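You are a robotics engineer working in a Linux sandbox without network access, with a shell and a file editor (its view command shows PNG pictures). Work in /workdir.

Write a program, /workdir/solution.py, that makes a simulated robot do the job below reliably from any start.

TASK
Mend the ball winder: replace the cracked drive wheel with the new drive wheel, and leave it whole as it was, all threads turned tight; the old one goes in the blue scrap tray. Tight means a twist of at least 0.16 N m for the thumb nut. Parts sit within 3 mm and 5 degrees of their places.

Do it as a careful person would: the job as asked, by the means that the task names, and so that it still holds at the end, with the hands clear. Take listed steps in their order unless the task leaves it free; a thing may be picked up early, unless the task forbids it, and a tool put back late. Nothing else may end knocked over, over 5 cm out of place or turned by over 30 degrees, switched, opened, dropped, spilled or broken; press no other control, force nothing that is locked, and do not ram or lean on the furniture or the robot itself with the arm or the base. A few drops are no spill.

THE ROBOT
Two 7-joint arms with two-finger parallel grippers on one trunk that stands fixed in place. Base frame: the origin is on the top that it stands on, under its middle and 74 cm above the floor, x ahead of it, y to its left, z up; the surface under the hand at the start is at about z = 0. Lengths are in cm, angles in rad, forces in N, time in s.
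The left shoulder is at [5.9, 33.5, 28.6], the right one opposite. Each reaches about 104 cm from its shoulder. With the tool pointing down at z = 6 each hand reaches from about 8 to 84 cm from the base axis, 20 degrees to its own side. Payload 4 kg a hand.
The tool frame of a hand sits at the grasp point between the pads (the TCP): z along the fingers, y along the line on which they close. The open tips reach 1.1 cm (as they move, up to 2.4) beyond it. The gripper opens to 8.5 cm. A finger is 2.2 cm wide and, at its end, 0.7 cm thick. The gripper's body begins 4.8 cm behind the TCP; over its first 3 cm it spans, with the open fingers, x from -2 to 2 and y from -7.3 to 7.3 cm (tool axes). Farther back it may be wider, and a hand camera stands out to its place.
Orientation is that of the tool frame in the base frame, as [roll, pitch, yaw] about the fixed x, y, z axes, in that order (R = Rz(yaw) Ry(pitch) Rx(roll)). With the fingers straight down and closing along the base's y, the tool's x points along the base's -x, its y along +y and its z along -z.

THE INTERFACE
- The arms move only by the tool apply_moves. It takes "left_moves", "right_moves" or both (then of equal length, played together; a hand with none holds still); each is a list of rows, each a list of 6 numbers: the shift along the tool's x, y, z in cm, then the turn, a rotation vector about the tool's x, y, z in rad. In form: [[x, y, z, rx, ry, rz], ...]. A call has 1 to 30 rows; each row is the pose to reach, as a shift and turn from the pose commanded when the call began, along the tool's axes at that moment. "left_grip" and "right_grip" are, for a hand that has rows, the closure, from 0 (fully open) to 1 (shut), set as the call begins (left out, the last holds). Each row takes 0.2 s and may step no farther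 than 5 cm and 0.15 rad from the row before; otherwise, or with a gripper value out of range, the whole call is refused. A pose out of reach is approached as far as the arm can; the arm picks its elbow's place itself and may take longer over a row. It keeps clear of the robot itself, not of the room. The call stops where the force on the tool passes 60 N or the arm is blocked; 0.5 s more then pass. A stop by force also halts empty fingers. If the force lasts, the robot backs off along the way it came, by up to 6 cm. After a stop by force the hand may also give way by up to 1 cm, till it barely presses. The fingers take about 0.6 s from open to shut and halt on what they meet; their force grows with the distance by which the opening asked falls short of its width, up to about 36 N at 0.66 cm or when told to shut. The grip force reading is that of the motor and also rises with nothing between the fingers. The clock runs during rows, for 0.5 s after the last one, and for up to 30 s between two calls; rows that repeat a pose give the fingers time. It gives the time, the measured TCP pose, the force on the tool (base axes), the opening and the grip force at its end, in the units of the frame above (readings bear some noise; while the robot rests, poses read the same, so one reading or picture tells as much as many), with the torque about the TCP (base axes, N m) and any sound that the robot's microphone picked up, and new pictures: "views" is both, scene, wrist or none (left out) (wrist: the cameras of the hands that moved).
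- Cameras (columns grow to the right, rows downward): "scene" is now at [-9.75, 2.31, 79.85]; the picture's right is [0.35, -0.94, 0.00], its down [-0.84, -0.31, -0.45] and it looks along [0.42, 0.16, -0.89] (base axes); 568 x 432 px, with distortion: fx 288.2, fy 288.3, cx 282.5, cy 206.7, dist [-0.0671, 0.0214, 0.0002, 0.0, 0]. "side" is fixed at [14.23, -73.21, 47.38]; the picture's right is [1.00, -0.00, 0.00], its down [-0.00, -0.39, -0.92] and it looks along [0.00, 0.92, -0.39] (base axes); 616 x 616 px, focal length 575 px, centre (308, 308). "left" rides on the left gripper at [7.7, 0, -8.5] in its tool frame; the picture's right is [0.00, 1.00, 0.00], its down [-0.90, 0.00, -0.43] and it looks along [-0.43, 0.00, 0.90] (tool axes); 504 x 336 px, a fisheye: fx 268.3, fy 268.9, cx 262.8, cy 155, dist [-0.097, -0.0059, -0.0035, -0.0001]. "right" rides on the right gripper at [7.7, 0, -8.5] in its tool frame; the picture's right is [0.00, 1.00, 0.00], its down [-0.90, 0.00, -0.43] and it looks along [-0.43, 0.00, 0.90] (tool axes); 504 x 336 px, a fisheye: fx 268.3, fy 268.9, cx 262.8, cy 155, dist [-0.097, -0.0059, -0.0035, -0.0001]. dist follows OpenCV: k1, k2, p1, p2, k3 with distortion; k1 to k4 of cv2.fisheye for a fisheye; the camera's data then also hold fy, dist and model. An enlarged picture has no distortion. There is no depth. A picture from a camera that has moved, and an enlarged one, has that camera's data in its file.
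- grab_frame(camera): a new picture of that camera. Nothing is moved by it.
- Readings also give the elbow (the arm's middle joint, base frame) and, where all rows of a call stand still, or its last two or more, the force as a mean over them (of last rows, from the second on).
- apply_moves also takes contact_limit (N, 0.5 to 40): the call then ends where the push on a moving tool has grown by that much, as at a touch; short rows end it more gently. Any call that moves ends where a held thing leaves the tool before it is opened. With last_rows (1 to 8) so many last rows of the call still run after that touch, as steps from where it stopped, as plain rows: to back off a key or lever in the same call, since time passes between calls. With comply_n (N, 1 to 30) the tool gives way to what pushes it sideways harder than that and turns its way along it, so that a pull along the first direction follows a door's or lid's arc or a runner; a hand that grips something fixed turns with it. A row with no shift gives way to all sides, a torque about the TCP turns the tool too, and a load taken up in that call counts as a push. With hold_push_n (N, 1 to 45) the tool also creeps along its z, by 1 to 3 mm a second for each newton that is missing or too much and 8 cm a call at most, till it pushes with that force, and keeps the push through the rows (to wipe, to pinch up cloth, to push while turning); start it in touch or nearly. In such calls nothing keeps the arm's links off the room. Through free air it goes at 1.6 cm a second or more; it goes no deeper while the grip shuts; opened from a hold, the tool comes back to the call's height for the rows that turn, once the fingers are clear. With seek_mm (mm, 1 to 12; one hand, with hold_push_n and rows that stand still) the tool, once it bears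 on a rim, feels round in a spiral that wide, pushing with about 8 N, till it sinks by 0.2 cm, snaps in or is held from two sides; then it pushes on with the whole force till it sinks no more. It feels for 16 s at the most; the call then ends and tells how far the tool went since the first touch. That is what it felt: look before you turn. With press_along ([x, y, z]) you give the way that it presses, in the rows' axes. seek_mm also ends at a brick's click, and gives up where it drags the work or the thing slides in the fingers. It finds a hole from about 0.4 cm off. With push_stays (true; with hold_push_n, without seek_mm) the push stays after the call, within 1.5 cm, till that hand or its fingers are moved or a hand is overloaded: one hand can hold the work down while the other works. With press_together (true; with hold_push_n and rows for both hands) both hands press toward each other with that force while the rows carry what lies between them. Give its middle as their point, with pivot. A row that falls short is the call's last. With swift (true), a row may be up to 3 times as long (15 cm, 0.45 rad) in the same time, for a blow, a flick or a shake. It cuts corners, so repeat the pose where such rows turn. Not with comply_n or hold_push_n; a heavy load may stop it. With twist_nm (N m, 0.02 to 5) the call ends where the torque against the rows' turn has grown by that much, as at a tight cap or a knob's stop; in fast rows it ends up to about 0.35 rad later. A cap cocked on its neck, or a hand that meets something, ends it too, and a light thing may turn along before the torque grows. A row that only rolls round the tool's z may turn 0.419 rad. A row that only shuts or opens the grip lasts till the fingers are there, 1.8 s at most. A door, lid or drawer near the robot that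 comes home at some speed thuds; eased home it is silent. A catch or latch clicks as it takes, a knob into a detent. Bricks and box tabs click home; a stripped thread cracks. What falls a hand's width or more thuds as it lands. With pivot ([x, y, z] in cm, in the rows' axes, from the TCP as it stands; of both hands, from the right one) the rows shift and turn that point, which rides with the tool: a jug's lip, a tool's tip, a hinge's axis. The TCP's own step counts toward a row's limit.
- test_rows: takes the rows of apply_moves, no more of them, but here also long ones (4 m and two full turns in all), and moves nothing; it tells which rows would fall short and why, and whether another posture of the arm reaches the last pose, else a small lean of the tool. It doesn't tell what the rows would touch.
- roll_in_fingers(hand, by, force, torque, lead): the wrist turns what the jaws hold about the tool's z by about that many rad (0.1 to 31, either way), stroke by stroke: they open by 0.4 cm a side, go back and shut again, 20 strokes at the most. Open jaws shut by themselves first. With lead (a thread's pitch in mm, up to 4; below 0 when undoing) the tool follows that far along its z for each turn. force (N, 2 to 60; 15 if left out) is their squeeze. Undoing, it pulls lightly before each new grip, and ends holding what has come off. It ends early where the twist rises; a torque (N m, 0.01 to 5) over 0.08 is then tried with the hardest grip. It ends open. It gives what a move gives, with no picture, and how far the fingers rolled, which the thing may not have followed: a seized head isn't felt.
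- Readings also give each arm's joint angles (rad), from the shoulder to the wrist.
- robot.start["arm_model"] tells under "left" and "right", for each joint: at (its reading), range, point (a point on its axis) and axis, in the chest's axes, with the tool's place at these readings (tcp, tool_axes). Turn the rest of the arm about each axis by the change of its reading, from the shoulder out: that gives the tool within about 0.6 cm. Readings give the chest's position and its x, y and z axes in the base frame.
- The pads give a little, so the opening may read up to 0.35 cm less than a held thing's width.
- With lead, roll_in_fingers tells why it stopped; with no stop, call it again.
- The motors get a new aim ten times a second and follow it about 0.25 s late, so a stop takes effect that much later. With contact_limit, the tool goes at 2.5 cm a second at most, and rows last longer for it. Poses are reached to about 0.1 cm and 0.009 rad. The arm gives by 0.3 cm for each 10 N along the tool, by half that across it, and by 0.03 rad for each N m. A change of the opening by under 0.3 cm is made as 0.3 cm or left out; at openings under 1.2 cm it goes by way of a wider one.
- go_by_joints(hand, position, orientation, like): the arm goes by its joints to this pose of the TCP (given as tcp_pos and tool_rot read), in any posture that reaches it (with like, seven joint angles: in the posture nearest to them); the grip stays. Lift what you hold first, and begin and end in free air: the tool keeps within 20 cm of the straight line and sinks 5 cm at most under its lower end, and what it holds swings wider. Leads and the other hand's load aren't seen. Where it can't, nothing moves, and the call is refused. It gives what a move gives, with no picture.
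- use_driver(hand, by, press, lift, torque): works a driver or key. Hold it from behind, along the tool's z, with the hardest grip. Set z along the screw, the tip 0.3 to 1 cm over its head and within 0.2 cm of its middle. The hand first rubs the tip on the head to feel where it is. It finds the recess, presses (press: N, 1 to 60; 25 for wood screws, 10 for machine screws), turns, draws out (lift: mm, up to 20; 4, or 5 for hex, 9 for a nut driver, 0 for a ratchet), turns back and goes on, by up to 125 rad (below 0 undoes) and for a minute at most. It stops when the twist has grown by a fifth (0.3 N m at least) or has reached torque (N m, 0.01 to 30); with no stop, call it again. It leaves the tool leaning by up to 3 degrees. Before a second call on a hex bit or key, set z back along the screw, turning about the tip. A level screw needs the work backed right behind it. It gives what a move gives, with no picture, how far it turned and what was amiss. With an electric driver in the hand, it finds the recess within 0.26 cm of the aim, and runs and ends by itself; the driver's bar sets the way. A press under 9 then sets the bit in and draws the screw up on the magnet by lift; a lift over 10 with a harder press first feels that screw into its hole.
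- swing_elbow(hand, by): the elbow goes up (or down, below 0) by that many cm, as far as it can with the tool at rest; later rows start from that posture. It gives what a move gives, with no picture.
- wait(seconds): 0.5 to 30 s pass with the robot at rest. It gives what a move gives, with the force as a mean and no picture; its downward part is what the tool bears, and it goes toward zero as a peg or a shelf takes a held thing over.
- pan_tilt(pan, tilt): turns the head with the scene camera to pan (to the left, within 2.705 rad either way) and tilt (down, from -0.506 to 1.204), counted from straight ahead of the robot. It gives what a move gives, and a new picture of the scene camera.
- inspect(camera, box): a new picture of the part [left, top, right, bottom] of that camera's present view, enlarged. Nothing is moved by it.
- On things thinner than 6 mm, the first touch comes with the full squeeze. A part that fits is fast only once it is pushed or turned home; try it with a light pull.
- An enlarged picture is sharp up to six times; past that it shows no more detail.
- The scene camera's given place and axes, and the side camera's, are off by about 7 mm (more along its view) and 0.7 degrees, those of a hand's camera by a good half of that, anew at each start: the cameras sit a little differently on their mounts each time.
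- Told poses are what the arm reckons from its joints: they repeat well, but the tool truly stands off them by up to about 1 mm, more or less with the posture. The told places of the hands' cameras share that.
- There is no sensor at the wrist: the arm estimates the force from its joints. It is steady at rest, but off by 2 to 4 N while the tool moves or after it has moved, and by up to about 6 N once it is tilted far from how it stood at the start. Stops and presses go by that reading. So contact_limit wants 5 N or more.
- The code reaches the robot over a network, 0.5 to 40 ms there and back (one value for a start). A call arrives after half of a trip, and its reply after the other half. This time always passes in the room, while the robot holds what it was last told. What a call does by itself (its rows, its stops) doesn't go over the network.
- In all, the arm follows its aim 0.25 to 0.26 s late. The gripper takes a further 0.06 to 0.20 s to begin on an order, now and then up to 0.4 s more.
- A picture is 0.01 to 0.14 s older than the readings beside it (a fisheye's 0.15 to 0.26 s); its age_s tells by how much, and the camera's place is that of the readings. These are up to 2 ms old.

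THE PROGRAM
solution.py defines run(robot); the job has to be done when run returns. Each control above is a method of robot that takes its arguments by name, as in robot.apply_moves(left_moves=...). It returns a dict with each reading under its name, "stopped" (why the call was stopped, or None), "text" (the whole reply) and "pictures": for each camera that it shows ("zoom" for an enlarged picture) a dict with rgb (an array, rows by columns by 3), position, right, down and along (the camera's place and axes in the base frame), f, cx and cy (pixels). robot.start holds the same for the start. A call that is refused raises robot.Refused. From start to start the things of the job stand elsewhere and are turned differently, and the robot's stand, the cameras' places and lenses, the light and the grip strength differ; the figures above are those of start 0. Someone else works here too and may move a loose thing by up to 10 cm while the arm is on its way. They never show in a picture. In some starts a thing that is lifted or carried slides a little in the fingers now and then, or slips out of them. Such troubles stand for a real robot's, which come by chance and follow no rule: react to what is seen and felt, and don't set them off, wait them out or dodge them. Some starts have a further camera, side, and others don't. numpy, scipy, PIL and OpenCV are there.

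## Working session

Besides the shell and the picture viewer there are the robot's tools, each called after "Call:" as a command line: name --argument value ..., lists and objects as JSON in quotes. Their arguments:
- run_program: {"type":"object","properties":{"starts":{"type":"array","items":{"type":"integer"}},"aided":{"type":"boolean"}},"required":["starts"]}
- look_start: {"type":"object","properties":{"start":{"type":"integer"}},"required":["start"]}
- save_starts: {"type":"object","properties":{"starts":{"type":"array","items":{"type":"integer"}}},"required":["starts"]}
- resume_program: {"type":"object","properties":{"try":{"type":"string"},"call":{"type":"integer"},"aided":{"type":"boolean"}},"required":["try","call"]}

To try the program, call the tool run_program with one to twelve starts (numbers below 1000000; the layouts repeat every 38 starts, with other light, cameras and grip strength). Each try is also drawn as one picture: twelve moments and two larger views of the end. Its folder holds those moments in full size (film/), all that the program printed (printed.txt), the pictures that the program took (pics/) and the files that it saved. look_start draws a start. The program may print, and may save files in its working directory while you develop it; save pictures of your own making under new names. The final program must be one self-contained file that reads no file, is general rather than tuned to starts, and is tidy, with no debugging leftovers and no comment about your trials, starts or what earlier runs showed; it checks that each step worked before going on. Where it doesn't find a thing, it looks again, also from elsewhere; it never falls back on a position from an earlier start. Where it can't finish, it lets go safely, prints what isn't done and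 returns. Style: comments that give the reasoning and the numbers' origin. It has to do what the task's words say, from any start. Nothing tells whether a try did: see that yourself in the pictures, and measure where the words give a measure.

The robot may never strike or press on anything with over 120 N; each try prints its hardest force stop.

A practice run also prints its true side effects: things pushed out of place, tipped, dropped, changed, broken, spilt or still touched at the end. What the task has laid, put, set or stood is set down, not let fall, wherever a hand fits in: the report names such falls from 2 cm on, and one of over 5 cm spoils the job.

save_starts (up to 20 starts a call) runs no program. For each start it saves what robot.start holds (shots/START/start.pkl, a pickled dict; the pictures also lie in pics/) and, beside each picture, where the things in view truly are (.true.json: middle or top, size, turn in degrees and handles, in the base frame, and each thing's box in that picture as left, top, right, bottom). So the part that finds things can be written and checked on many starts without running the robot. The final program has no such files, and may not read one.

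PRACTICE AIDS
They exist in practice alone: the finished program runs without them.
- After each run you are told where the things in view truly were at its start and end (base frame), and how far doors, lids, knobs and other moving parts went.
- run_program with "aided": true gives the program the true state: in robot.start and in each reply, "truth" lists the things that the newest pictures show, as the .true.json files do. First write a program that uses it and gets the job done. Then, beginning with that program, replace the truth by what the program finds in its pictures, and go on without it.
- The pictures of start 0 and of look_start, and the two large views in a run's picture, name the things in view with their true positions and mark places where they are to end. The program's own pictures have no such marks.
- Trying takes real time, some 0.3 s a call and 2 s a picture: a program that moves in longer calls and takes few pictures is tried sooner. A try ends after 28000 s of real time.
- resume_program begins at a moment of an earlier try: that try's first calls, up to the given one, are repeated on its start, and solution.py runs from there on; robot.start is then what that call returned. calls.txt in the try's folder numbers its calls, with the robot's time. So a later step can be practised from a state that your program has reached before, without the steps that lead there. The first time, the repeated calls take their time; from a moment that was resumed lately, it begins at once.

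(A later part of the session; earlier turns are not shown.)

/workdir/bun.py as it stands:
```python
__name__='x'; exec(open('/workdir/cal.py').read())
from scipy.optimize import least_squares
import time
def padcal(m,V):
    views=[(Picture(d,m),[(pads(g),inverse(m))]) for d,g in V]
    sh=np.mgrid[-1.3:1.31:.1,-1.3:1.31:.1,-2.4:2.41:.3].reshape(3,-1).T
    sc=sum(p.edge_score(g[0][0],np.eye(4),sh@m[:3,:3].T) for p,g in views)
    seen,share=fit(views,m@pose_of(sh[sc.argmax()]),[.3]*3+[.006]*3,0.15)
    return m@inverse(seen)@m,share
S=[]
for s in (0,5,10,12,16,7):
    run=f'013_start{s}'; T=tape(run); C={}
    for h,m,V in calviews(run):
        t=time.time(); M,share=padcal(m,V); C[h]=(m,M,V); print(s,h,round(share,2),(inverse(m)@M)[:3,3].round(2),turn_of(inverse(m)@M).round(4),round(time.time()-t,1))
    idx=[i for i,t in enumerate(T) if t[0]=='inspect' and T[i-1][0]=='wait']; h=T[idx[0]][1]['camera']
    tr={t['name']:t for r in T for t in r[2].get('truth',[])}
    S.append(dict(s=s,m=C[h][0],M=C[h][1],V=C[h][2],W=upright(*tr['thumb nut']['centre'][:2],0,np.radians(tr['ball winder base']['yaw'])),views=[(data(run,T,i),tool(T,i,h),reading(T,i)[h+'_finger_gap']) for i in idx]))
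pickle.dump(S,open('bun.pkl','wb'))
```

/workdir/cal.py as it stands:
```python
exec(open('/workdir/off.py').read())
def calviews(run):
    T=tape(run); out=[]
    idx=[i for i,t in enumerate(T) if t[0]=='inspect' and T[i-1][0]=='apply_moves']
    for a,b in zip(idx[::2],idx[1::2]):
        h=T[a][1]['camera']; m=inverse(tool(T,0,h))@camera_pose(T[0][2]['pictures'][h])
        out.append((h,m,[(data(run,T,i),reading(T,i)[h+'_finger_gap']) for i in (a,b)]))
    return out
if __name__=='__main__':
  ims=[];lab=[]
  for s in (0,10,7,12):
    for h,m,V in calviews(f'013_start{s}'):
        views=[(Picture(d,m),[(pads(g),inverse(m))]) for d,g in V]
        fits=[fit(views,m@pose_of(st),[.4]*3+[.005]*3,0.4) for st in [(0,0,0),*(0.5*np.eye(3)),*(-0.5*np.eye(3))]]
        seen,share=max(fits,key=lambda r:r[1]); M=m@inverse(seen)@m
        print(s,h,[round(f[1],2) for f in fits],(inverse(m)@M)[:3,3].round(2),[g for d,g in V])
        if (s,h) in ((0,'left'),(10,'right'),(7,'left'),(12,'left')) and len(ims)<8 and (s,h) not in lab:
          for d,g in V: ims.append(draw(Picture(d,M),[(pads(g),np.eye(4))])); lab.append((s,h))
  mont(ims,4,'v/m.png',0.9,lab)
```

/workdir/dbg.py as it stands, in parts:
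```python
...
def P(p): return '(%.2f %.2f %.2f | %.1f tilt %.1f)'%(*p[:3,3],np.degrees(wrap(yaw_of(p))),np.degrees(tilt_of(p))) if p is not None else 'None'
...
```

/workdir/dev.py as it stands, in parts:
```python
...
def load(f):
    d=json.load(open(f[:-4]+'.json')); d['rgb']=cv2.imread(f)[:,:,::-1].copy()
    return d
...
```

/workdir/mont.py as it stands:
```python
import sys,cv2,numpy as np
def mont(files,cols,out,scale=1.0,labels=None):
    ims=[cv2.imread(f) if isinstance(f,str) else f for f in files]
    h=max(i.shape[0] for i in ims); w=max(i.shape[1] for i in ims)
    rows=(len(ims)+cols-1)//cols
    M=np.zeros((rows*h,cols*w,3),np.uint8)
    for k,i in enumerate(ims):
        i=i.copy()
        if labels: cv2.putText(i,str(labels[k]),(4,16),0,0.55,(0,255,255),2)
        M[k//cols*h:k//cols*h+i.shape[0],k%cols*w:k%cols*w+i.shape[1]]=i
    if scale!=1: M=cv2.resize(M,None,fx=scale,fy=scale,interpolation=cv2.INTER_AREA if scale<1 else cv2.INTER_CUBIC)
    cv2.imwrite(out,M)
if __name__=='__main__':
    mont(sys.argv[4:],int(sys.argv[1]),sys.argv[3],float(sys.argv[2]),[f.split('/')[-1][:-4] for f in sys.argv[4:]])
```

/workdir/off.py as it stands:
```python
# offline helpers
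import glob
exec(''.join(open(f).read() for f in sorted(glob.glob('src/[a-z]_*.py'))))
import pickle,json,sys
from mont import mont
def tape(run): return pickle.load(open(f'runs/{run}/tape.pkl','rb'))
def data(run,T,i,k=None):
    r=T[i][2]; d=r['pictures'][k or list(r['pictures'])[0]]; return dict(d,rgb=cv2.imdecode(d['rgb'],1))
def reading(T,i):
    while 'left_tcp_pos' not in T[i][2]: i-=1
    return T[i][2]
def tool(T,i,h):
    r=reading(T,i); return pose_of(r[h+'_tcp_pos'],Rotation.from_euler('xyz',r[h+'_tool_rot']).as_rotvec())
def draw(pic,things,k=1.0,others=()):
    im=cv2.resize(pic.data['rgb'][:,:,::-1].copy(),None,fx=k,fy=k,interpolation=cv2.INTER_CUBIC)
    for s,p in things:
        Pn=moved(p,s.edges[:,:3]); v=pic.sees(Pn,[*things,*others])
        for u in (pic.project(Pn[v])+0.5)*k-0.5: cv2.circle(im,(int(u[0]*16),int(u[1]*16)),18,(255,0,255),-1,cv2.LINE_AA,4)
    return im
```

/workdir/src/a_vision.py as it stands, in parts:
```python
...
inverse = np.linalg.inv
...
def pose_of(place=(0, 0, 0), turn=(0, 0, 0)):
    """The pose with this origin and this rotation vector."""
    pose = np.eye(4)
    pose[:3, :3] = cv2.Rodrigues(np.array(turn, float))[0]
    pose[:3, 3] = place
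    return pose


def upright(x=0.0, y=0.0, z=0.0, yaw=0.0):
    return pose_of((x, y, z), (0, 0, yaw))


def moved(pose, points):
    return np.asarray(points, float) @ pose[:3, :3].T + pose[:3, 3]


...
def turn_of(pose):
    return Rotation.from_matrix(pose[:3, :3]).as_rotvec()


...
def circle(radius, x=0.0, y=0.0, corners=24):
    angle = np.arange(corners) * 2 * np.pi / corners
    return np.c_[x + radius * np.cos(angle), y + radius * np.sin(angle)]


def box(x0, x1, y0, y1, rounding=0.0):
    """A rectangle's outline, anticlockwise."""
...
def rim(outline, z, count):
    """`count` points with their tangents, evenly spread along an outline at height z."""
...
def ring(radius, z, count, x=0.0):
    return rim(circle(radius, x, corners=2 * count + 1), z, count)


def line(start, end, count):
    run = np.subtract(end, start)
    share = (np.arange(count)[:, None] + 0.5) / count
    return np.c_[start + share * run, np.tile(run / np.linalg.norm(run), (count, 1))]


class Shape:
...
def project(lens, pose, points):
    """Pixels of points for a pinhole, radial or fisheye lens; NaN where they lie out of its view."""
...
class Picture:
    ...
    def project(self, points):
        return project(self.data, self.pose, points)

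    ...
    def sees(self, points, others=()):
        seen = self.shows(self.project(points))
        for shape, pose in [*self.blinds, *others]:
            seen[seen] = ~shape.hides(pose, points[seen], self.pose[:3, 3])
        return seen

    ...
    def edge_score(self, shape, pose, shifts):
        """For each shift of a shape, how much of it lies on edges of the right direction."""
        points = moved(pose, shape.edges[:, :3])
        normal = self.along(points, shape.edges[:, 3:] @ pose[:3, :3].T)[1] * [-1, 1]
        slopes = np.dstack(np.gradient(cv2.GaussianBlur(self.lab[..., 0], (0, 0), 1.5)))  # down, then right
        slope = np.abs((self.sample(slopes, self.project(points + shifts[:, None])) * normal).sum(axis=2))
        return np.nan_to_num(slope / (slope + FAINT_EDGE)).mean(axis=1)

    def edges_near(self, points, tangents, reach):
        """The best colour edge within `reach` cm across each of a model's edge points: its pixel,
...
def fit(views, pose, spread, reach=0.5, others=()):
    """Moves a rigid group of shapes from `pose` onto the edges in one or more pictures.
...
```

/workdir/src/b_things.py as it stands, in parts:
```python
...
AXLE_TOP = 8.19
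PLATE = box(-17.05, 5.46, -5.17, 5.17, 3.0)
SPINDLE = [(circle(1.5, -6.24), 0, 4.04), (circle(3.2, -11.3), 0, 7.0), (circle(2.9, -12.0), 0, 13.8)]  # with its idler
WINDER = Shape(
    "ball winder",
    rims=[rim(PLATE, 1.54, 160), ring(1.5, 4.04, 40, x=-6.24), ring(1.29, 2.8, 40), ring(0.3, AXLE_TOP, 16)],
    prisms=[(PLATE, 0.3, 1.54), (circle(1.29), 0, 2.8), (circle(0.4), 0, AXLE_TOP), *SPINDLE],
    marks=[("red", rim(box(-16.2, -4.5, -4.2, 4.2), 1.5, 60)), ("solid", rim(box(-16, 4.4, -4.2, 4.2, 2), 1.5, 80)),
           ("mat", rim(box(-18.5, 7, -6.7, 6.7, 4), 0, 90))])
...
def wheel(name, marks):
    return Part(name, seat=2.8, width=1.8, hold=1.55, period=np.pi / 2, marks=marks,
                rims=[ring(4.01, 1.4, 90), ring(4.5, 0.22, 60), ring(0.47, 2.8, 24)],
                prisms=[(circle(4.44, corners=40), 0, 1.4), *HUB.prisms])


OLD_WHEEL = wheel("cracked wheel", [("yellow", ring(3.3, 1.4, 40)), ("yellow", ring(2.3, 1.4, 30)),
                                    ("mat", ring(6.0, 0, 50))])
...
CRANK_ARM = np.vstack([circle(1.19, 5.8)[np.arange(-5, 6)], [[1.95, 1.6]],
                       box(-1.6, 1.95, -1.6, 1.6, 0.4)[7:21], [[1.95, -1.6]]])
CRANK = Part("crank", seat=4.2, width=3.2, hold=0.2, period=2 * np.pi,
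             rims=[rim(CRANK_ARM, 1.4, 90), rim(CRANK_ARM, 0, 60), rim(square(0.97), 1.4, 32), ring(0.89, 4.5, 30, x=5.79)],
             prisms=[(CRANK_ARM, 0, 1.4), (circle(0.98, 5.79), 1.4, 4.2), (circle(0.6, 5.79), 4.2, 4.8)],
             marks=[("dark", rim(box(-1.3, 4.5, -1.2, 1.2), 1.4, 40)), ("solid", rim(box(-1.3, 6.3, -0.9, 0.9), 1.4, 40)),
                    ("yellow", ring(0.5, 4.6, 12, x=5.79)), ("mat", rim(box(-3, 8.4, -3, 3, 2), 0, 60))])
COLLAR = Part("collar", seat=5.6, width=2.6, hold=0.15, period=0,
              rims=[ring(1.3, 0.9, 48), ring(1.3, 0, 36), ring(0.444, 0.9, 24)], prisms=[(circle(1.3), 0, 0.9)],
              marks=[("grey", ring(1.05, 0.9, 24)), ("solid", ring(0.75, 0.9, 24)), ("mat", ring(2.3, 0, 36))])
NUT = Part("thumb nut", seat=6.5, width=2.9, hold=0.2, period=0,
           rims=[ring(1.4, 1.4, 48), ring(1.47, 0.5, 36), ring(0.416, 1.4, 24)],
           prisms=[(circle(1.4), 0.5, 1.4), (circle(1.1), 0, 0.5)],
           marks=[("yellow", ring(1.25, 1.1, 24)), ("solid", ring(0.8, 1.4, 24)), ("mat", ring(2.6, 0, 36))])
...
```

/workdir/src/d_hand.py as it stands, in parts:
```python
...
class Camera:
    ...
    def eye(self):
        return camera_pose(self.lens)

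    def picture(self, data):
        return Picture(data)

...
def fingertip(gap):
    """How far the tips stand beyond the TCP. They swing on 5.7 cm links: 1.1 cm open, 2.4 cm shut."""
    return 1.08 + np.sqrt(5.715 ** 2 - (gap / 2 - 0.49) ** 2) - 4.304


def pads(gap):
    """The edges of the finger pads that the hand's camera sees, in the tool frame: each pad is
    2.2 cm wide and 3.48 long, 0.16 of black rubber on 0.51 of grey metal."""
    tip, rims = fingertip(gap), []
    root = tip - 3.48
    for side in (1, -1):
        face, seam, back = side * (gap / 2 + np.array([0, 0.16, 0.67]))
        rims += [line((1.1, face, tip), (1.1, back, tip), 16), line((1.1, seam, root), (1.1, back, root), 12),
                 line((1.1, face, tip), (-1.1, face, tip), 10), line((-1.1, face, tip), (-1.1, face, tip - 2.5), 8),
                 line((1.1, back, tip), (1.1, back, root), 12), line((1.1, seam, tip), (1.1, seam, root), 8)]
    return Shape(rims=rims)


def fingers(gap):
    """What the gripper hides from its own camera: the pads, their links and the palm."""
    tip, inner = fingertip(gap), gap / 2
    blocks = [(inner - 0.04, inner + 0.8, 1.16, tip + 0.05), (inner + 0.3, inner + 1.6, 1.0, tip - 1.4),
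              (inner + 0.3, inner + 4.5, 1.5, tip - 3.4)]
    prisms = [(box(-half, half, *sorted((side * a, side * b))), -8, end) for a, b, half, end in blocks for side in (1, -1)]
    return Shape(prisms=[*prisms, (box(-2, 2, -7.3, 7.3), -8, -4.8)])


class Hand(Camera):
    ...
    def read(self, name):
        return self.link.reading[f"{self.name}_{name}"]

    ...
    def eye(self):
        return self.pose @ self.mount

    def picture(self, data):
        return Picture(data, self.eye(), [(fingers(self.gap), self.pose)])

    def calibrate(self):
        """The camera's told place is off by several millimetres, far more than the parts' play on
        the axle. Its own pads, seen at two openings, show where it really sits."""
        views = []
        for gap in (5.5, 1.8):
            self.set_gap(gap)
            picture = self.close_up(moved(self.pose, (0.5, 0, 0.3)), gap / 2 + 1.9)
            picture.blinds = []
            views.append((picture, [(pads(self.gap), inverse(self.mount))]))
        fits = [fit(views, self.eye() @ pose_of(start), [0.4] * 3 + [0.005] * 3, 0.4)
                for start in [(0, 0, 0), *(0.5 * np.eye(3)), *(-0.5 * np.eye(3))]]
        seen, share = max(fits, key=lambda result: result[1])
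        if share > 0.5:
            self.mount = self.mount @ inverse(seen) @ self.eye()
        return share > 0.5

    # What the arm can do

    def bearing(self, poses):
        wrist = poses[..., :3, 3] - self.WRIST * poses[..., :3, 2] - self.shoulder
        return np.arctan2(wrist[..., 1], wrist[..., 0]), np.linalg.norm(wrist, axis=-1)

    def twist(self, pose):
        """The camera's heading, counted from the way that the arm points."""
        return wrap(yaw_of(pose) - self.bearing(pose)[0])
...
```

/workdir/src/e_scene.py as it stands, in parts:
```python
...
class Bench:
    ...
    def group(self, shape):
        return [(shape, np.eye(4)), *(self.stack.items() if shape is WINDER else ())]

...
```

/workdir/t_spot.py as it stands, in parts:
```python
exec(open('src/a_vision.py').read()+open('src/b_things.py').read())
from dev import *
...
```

```bash
cd /workdir; sed -i 's/for s in (0,5,10,12,16,7):/for s in (0,5,12,16,7):/' bun.py; python3 bun.py | tail -6; cat > bun2.py <<'EOF'
exec(open('/workdir/off.py').read())
from scipy.optimize import least_squares
S=pickle.load(open('bun.pkl','rb'))
D=dict(tipz=0.,w=1.1,L=3.48,dg=0.,seam=.16,back=.67,wf=1.1, x0=-17.05,x1=5.46,bw=5.17,bz=1.54,bb=0.3,bo=0.,ix=-6.24,ir=1.5,iz=4.04,disc=4.01,dz=4.2,tyre=4.5,tz=3.02,nr=1.4,nz=7.9,ar=.3,az=8.19,kx=5.79,kr=.89,kz=8.7,cz=5.6)
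keys=list(D)
def shapes(g):
    def pd(gap):
        tip=fingertip(gap)+g['tipz']; root=tip-g['L']; w=g['w']; R=[]
        for side in (1,-1):
            face,seam,back=side*(gap/2+g['dg']+np.array([0,g['seam'],g['back']]))
            R+=[line((w,face,tip),(w,back,tip),16),line((w,seam,root),(w,back,root),12),line((w,face,tip),(-g['wf'],face,tip),10),line((-g['wf'],face,tip),(-g['wf'],face,tip-2.5),8),line((w,back,tip),(w,back,root),12),line((w,seam,tip),(w,seam,root),8)]
        return np.vstack(R)
    def rs(o,z,n):  # fixed parametrisation
        return rim(o,z,n)
    b=box(g['x0'],g['x1'],-g['bw'],g['bw'],3.0); o=g['bo']
    R=[rs(b,g['bz'],160),rs(box(g['x0']-o,g['x1']+o,-g['bw']-o,g['bw']+o,3.0),g['bb'],120),ring(g['ir'],g['iz'],40,g['ix']),ring(g['disc'],g['dz'],90),ring(g['tyre'],g['tz'],60),ring(g['nr'],g['nz'],48),ring(g['ar'],g['az'],16),ring(g['kr'],g['kz'],30,g['kx']),rim(CRANK_ARM,g['cz'],90)]
    return pd,np.vstack(R),np.concatenate([np.full(len(r),i) for i,r in enumerate(R)])
G=[(WINDER,np.eye(4))]+[(p,upright(z=p.seat)) for p in (OLD_WHEEL,CRANK,COLLAR,NUT)]
for s in S:
    s['pp']=[Picture(d) for d,g in s['V']]; s['wp']=[Picture(d,None,[(fingers(g),t)]) for d,t,g in s['views']]
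n=len(keys); x0=np.r_[list(D.values()),np.zeros(10*len(S))]; x=x0.copy()
FIX=dict(dz=1,nz=1,cz=1)
for it,reach in enumerate((0.35,0.25,0.15,0.1,0.08,0.06)):
    pd,E,lab=shapes(dict(zip(keys,x))); M=[]
    for k,s in enumerate(S):
        y=x[n+10*k:][:10]; m=s['M']@pose_of(y[:3],y[3:6]); W=s['W']@upright(y[6],y[7],y[9],y[8])
        for p,(d,g) in zip(s['pp'],s['V']):
            p.pose=m; e=pd(g); v=p.sees(e[:,:3]); M.append((k,p,g,None,v,*p.edges_near(e[v,:3],e[v,3:],min(reach,.1))))
        for p,(d,t,g) in zip(s['wp'],s['views']):
            p.pose=t@m; P=moved(W,E[:,:3]); v=p.sees(P,[(a,W@b) for a,b in G]); M.append((k,p,None,t,v,*p.edges_near(P[v],E[v,3:]@W[:3,:3].T,reach)))
    sd=np.r_[[0.002 if (it<1 or kk in FIX) else 0.2 for kk in keys],np.tile([.3,.3,.3,.01,.01,.01,.3,.3,.03,.05],len(S))]
    def res(x):
        pd,E,lab=shapes(dict(zip(keys,x))); out=[]
        for k,p,g,t,v,e,nn,w in M:
            s=S[k]; y=x[n+10*k:][:10]; m=s['M']@pose_of(y[:3],y[3:6]); W=s['W']@upright(y[6],y[7],y[9],y[8])
            px=project(p.data,m,pd(g)[v,:3]) if t is None else project(p.data,t@m,moved(W,E[v,:3]))
            r=((px-e)*nn).sum(1); out.append(np.sign(r)*np.sqrt(np.log1p((4*r/reach)**2))*w)
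        return np.r_[np.concatenate(out),(x-x0)/sd]
    x=least_squares(res,x,x_scale=sd,max_nfev=6).x
print({k:round(float(v),3) for k,v in zip(keys,x)})
for k,s in enumerate(S):
    y=x[n+10*k:][:10]; m=s['M']@pose_of(y[:3],y[3:6]); print(s['s'],'cam',(inverse(s['m'])@m)[:3,3].round(2),turn_of(inverse(s['m'])@m).round(4),'vs pads',y[:6].round(3),'W',y[6:].round(3))
    s['best']=m; s['Wb']=s['W']@upright(y[6],y[7],y[9],y[8])
pickle.dump([{k:v for k,v in s.items() if k not in('pp','wp')} for s in S],open('bun2.pkl','wb'))
sh=Shape(rims=[E]); mont([draw(p,[(sh,S[k]['Wb'])],1.2,[(a,S[k]['Wb']@b) for a,b in G]) for k in (0,1) for p in S[k]['wp'][:3]],3,'v/m.png')
EOF
time python3 bun2.py
```

```text
12 right 0.91 [-0.17  0.21 -0.1 ] [0.0076 0.0025 0.0048] 0.5
12 left 0.93 [ 0.1  -0.67 -0.13] [0.0085 0.001  0.0025] 0.4
16 left 0.92 [0.07 0.46 0.37] [0.0109 0.0023 0.0046] 0.3
16 right 0.94 [-0.05 -0.43 -0.13] [ 0.0107 -0.0011 -0.0024] 0.3
7 right 0.95 [ 0.34  0.26 -0.55] [ 0.0129  0.0013 -0.0005] 0.3
7 left 0.92 [0.12 0.38 1.5 ] [0.0059 0.0023 0.0032] 0.3
{'tipz': -0.305, 'w': 1.066, 'L': 3.399, 'dg': -0.032, 'seam': 0.194, 'back': 0.699, 'wf': 0.97, 'x0': -17.068, 'x1': 5.452, 'bw': 5.17, 'bz': 1.571, 'bb': 1.221, 'bo': 0.081, 'ix': -6.217, 'ir': 1.522, 'iz': 4.033, 'disc': 4.018, 'dz': 4.197, 'tyre': 4.497, 'tz': 2.997, 'nr': 1.415, 'nz': 7.903, 'ar': 0.298, 'az': 8.185, 'kx': 5.789, 'kr': 0.876, 'kz': 8.711, 'cz': 5.6}
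0 cam [-0.04  0.24  0.34] [0.0002 0.0079 0.0025] vs pads [-0.045  0.058 -0.159 -0.009  0.004 -0.   ] W [-0.12   0.082 -0.006  0.026]
5 cam [ 0.23  0.34 -0.4 ] [ 0.0085  0.0013 -0.001 ] vs pads [-0.004  0.099 -0.178 -0.004  0.    -0.   ] W [-0.018  0.027  0.006 -0.026]
12 cam [-0.22  0.26 -0.26] [-0.0015  0.0068  0.0046] vs pads [-0.057  0.047 -0.167 -0.009  0.004 -0.   ] W [ 0.003 -0.116  0.005 -0.002]
16 cam [-0.03 -0.37 -0.3 ] [ 0.0025 -0.0033 -0.0022] vs pads [ 0.022  0.055 -0.168 -0.008 -0.002  0.   ] W [ 0.065 -0.    -0.006  0.03 ]
7 cam [0.1  0.43 1.34] [-0.0046  0.0042  0.0036] vs pads [-0.018  0.047 -0.162 -0.011  0.002  0.   ] W [ 0.042 -0.041  0.005  0.006]
real	0m21.777s
user	0m28.205s
sys	0m0.416s
```

View /workdir/v/m.png

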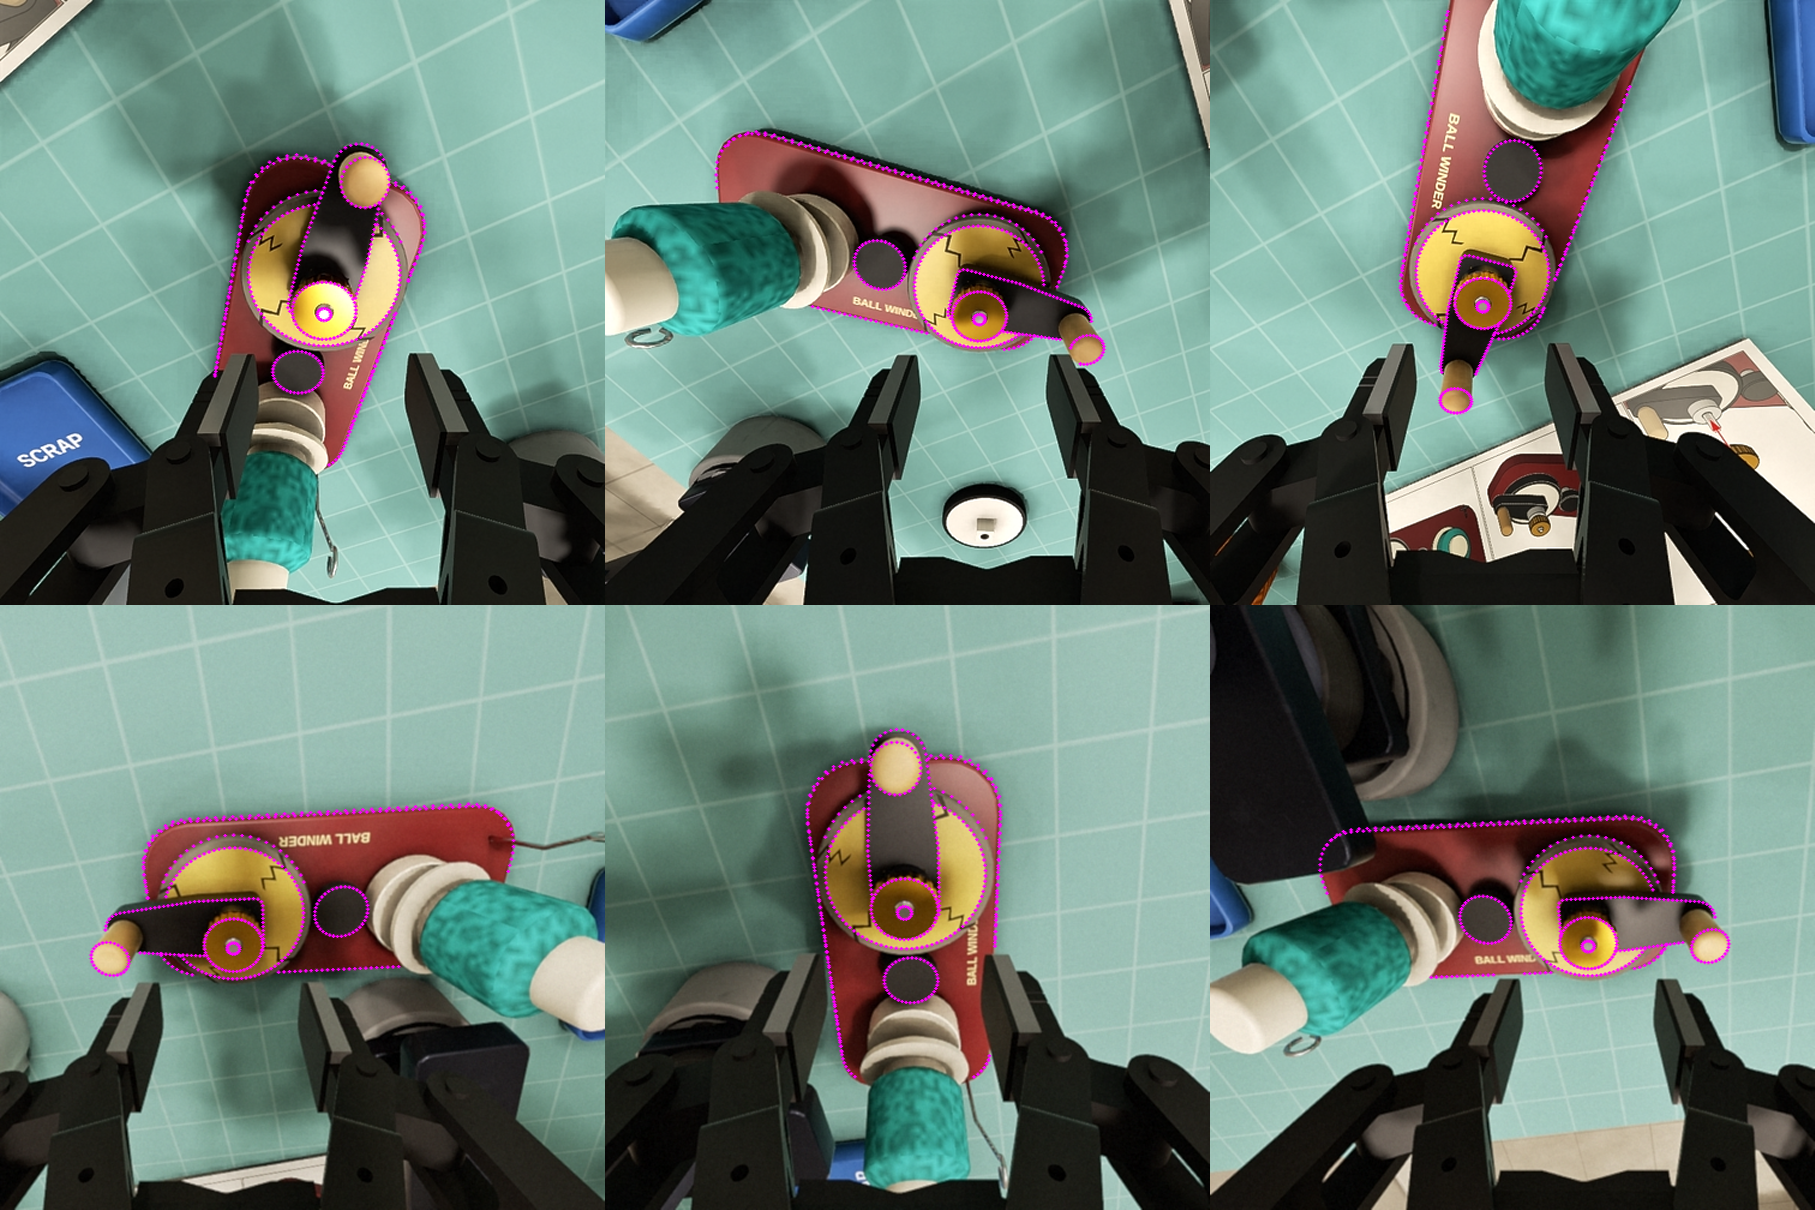

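```bash
cd /workdir; python3 - <<'EOF'
s=open('src/d_hand.py').read()
a=s.index("def pads(gap):"); b=s.index("def fingers(gap):")
s=s[:a]+'''def pads(gap):
    """The edges of the finger pads that the hand's camera sees, in the tool frame: black rubber
    on grey metal, measured in close-ups. They end 0.3 cm short of where the tips touch."""
    tip, rims = fingertip(gap) - 0.305, []
    root, near, far = tip - 3.4, 1.066, -0.97
    for side in (1, -1):
        face, seam, back = side * (gap / 2 + np.array([-0.032, 0.162, 0.667]))
        rims += [line((near, face, tip), (near, back, tip), 16), line((near, seam, root), (near, back, root), 12),
                 line((near, face, tip), (far, face, tip), 10), line((far, face, tip), (far, face, tip - 2.5), 8),
                 line((near, back, tip), (near, back, root), 12), line((near, seam, tip), (near, seam, root), 8)]
    return Shape(rims=rims)


'''+s[b:]
a=s.index("        fits = [fit(views, self.eye() @ pose_of(start)"); b=s.index("    # What the arm can do")
s=s[:a]+'''        eye = self.eye()
        shifts = np.mgrid[-1.5:1.51:0.1, -1.5:1.51:0.1, -3:3.01:0.3].reshape(3, -1).T  # four times the likely error
        score = sum(picture.edge_score(group[0][0], self.pose, shifts @ eye[:3, :3].T) for picture, group in views)
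        seen, share = fit(views, eye @ pose_of(shifts[score.argmax()]), [0.3] * 3 + [0.006] * 3, 0.15)
        if share > 0.7:
            self.mount = self.mount @ inverse(seen) @ eye
        return share > 0.7

'''+s[b:]
s=s.replace("tip, inner = fingertip(gap), gap / 2\n    blocks = [(inner - 0.04, inner + 0.8, 1.16, tip + 0.05), (inner + 0.3, inner + 1.6, 1.0, tip - 1.4),\n              (inner + 0.3, inner + 4.5, 1.5, tip - 3.4)]","tip, inner = fingertip(gap) - 0.305, gap / 2\n    blocks = [(inner - 0.07, inner + 0.8, 1.13, tip + 0.07), (inner + 0.3, inner + 1.5, 1.0, tip - 0.9),\n              (inner + 0.3, inner + 4.5, 1.5, tip - 3.2)]")
open('src/d_hand.py','w').write(s)
s=open('src/b_things.py').read()
s=s.replace("PLATE = box(-17.05, 5.46, -5.17, 5.17, 3.0)","PLATE = box(-17.07, 5.46, -5.18, 5.18, 3.0)").replace("rim(PLATE, 1.54, 160), ring(1.5, 4.04, 40, x=-6.24)","rim(PLATE, 1.55, 160), ring(1.52, 4.03, 40, x=-6.22)").replace("(PLATE, 0.3, 1.54)","(PLATE, 0.3, 1.55)").replace("circle(1.5, -6.24), 0, 4.04","circle(1.5, -6.22), 0, 4.03")
s=s.replace("ring(4.01, 1.4, 90), ring(4.5, 0.22, 60)","ring(4.02, 1.4, 90), ring(4.5, 0.2, 60)").replace("ring(0.89, 4.5, 30","ring(0.88, 4.5, 30").replace("ring(1.4, 1.4, 48)","ring(1.41, 1.4, 48)")
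open('src/b_things.py','w').write(s)
EOF
cat > ev.py <<'EOF'
src=open('/workdir/bun.py').read(); exec(src[:src.index('S=[]')])
S=pickle.load(open('bun2.pkl','rb'))
G=[(WINDER,np.eye(4))]+[(p,upright(z=p.seat)) for p in (OLD_WHEEL,CRANK,COLLAR,NUT)]
PL=Shape(rims=[rim(PLATE,1.55,160)],prisms=WINDER.prisms)
for s in S:
    M,share=padcal(s['m'],s['V']); d=inverse(s['best'])@M
    print(s['s'],round(share,2),d[:3,3].round(3),turn_of(d).round(4))
    for dd,t,g in s['views']:
        p=Picture(dd,t@M,[(fingers(g),t)]); o=''
        for grp,oth in ((G,[]),([(PL,np.eye(4))],[(a,s['Wb']@b) for a,b in G[1:]]),(G[-1:],[])):
            W,sh=fit([(p,grp)],s['W'],[1,1,.03,0,0,.15],.5,oth); e=t[:3,:3].T@(W[:3,3]-s['Wb'][:3,3]); o+=' | %5.2f %5.2f %5.2f sh %.2f'%(*e,sh)
        print('   ',o)
EOF
python3 ev.py
```

```text
0 0.97 [ 0.037 -0.001 -0.017] [ 0.0002 -0.0032  0.0004]
     |  0.00 -0.03  0.01 sh 0.78 |  0.01 -0.04  0.01 sh 0.93 | -0.02 -0.02  0.03 sh 0.78
     |  0.01 -0.03 -0.01 sh 0.70 |  0.01 -0.06  0.00 sh 0.88 | -0.05 -0.02  0.03 sh 0.58
     | -0.01 -0.04  0.01 sh 0.78 | -0.02 -0.05  0.03 sh 0.98 | -0.04 -0.02  0.03 sh 0.77
     | -0.00 -0.05  0.02 sh 0.80 | -0.00 -0.06  0.03 sh 0.98 | -0.03 -0.03  0.03 sh 0.69
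5 0.99 [ 0.007 -0.031  0.003] [-0.0028 -0.0005  0.0001]
     | -0.02  0.01 -0.03 sh 0.77 |  0.01  0.04 -0.05 sh 0.91 | -0.04 -0.00 -0.02 sh 0.71
     | -0.02 -0.01  0.00 sh 0.75 | -0.03 -0.02 -0.01 sh 0.87 |  0.00 -0.02 -0.02 sh 0.69
     | -0.04  0.00 -0.01 sh 0.76 | -0.07 -0.00 -0.01 sh 0.87 | -0.03  0.01 -0.03 sh 0.72
     | -0.05 -0.01  0.00 sh 0.79 | -0.08 -0.01 -0.00 sh 0.84 | -0.03  0.00 -0.02 sh 0.76
12 0.94 [ 0.051  0.019 -0.009] [ 0.0017 -0.0036  0.    ]
     | -0.00 -0.02  0.01 sh 0.71 |  0.02 -0.03  0.01 sh 0.97 | -0.03 -0.04 -0.00 sh 0.71
     |  0.02 -0.01  0.00 sh 0.78 |  0.01 -0.02 -0.01 sh 0.81 |  0.02 -0.00  0.00 sh 0.86
     |  0.01 -0.01  0.01 sh 0.77 |  0.04 -0.04 -0.02 sh 0.52 | -0.00  0.02  0.00 sh 0.82
     |  0.03 -0.06  0.01 sh 0.78 |  0.16  0.20 -0.01 sh 0.52 |  0.03 -0.02 -0.00 sh 0.76
16 0.96 [-0.017  0.004  0.014] [-0.0001  0.0016 -0.    ]
     | -0.02  0.01  0.03 sh 0.68 | -0.06  0.05  0.04 sh 0.84 | -0.03 -0.00  0.03 sh 0.75
     | -0.01  0.02  0.00 sh 0.73 | -0.07  0.02  0.02 sh 0.78 | -0.05  0.02  0.03 sh 0.78
     | -0.03  0.01  0.03 sh 0.74 | -0.01  0.03  0.02 sh 0.86 | -0.06  0.02  0.03 sh 0.72
     | -0.03  0.02  0.04 sh 0.79 | -0.01  0.03  0.04 sh 0.90 | -0.04  0.03  0.03 sh 0.68
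7 0.93 [ 0.018  0.02  -0.016] [ 0.0023 -0.0016 -0.0002]
     |  0.02 -0.02 -0.00 sh 0.72 |  0.06 -0.02  0.00 sh 0.87 | -0.03 -0.01  0.01 sh 0.72
     |  0.04  0.00  0.01 sh 0.73 |  0.06  0.02  0.02 sh 0.91 |  0.00  0.00  0.01 sh 0.64
     |  0.03 -0.02  0.01 sh 0.75 |  0.02 -0.05 -0.02 sh 0.55 |  0.02 -0.01  0.01 sh 0.80
     |  0.03 -0.03  0.02 sh 0.80 |  0.04 -0.05 -0.01 sh 0.65 |  0.03 -0.02  0.01 sh 0.80
```

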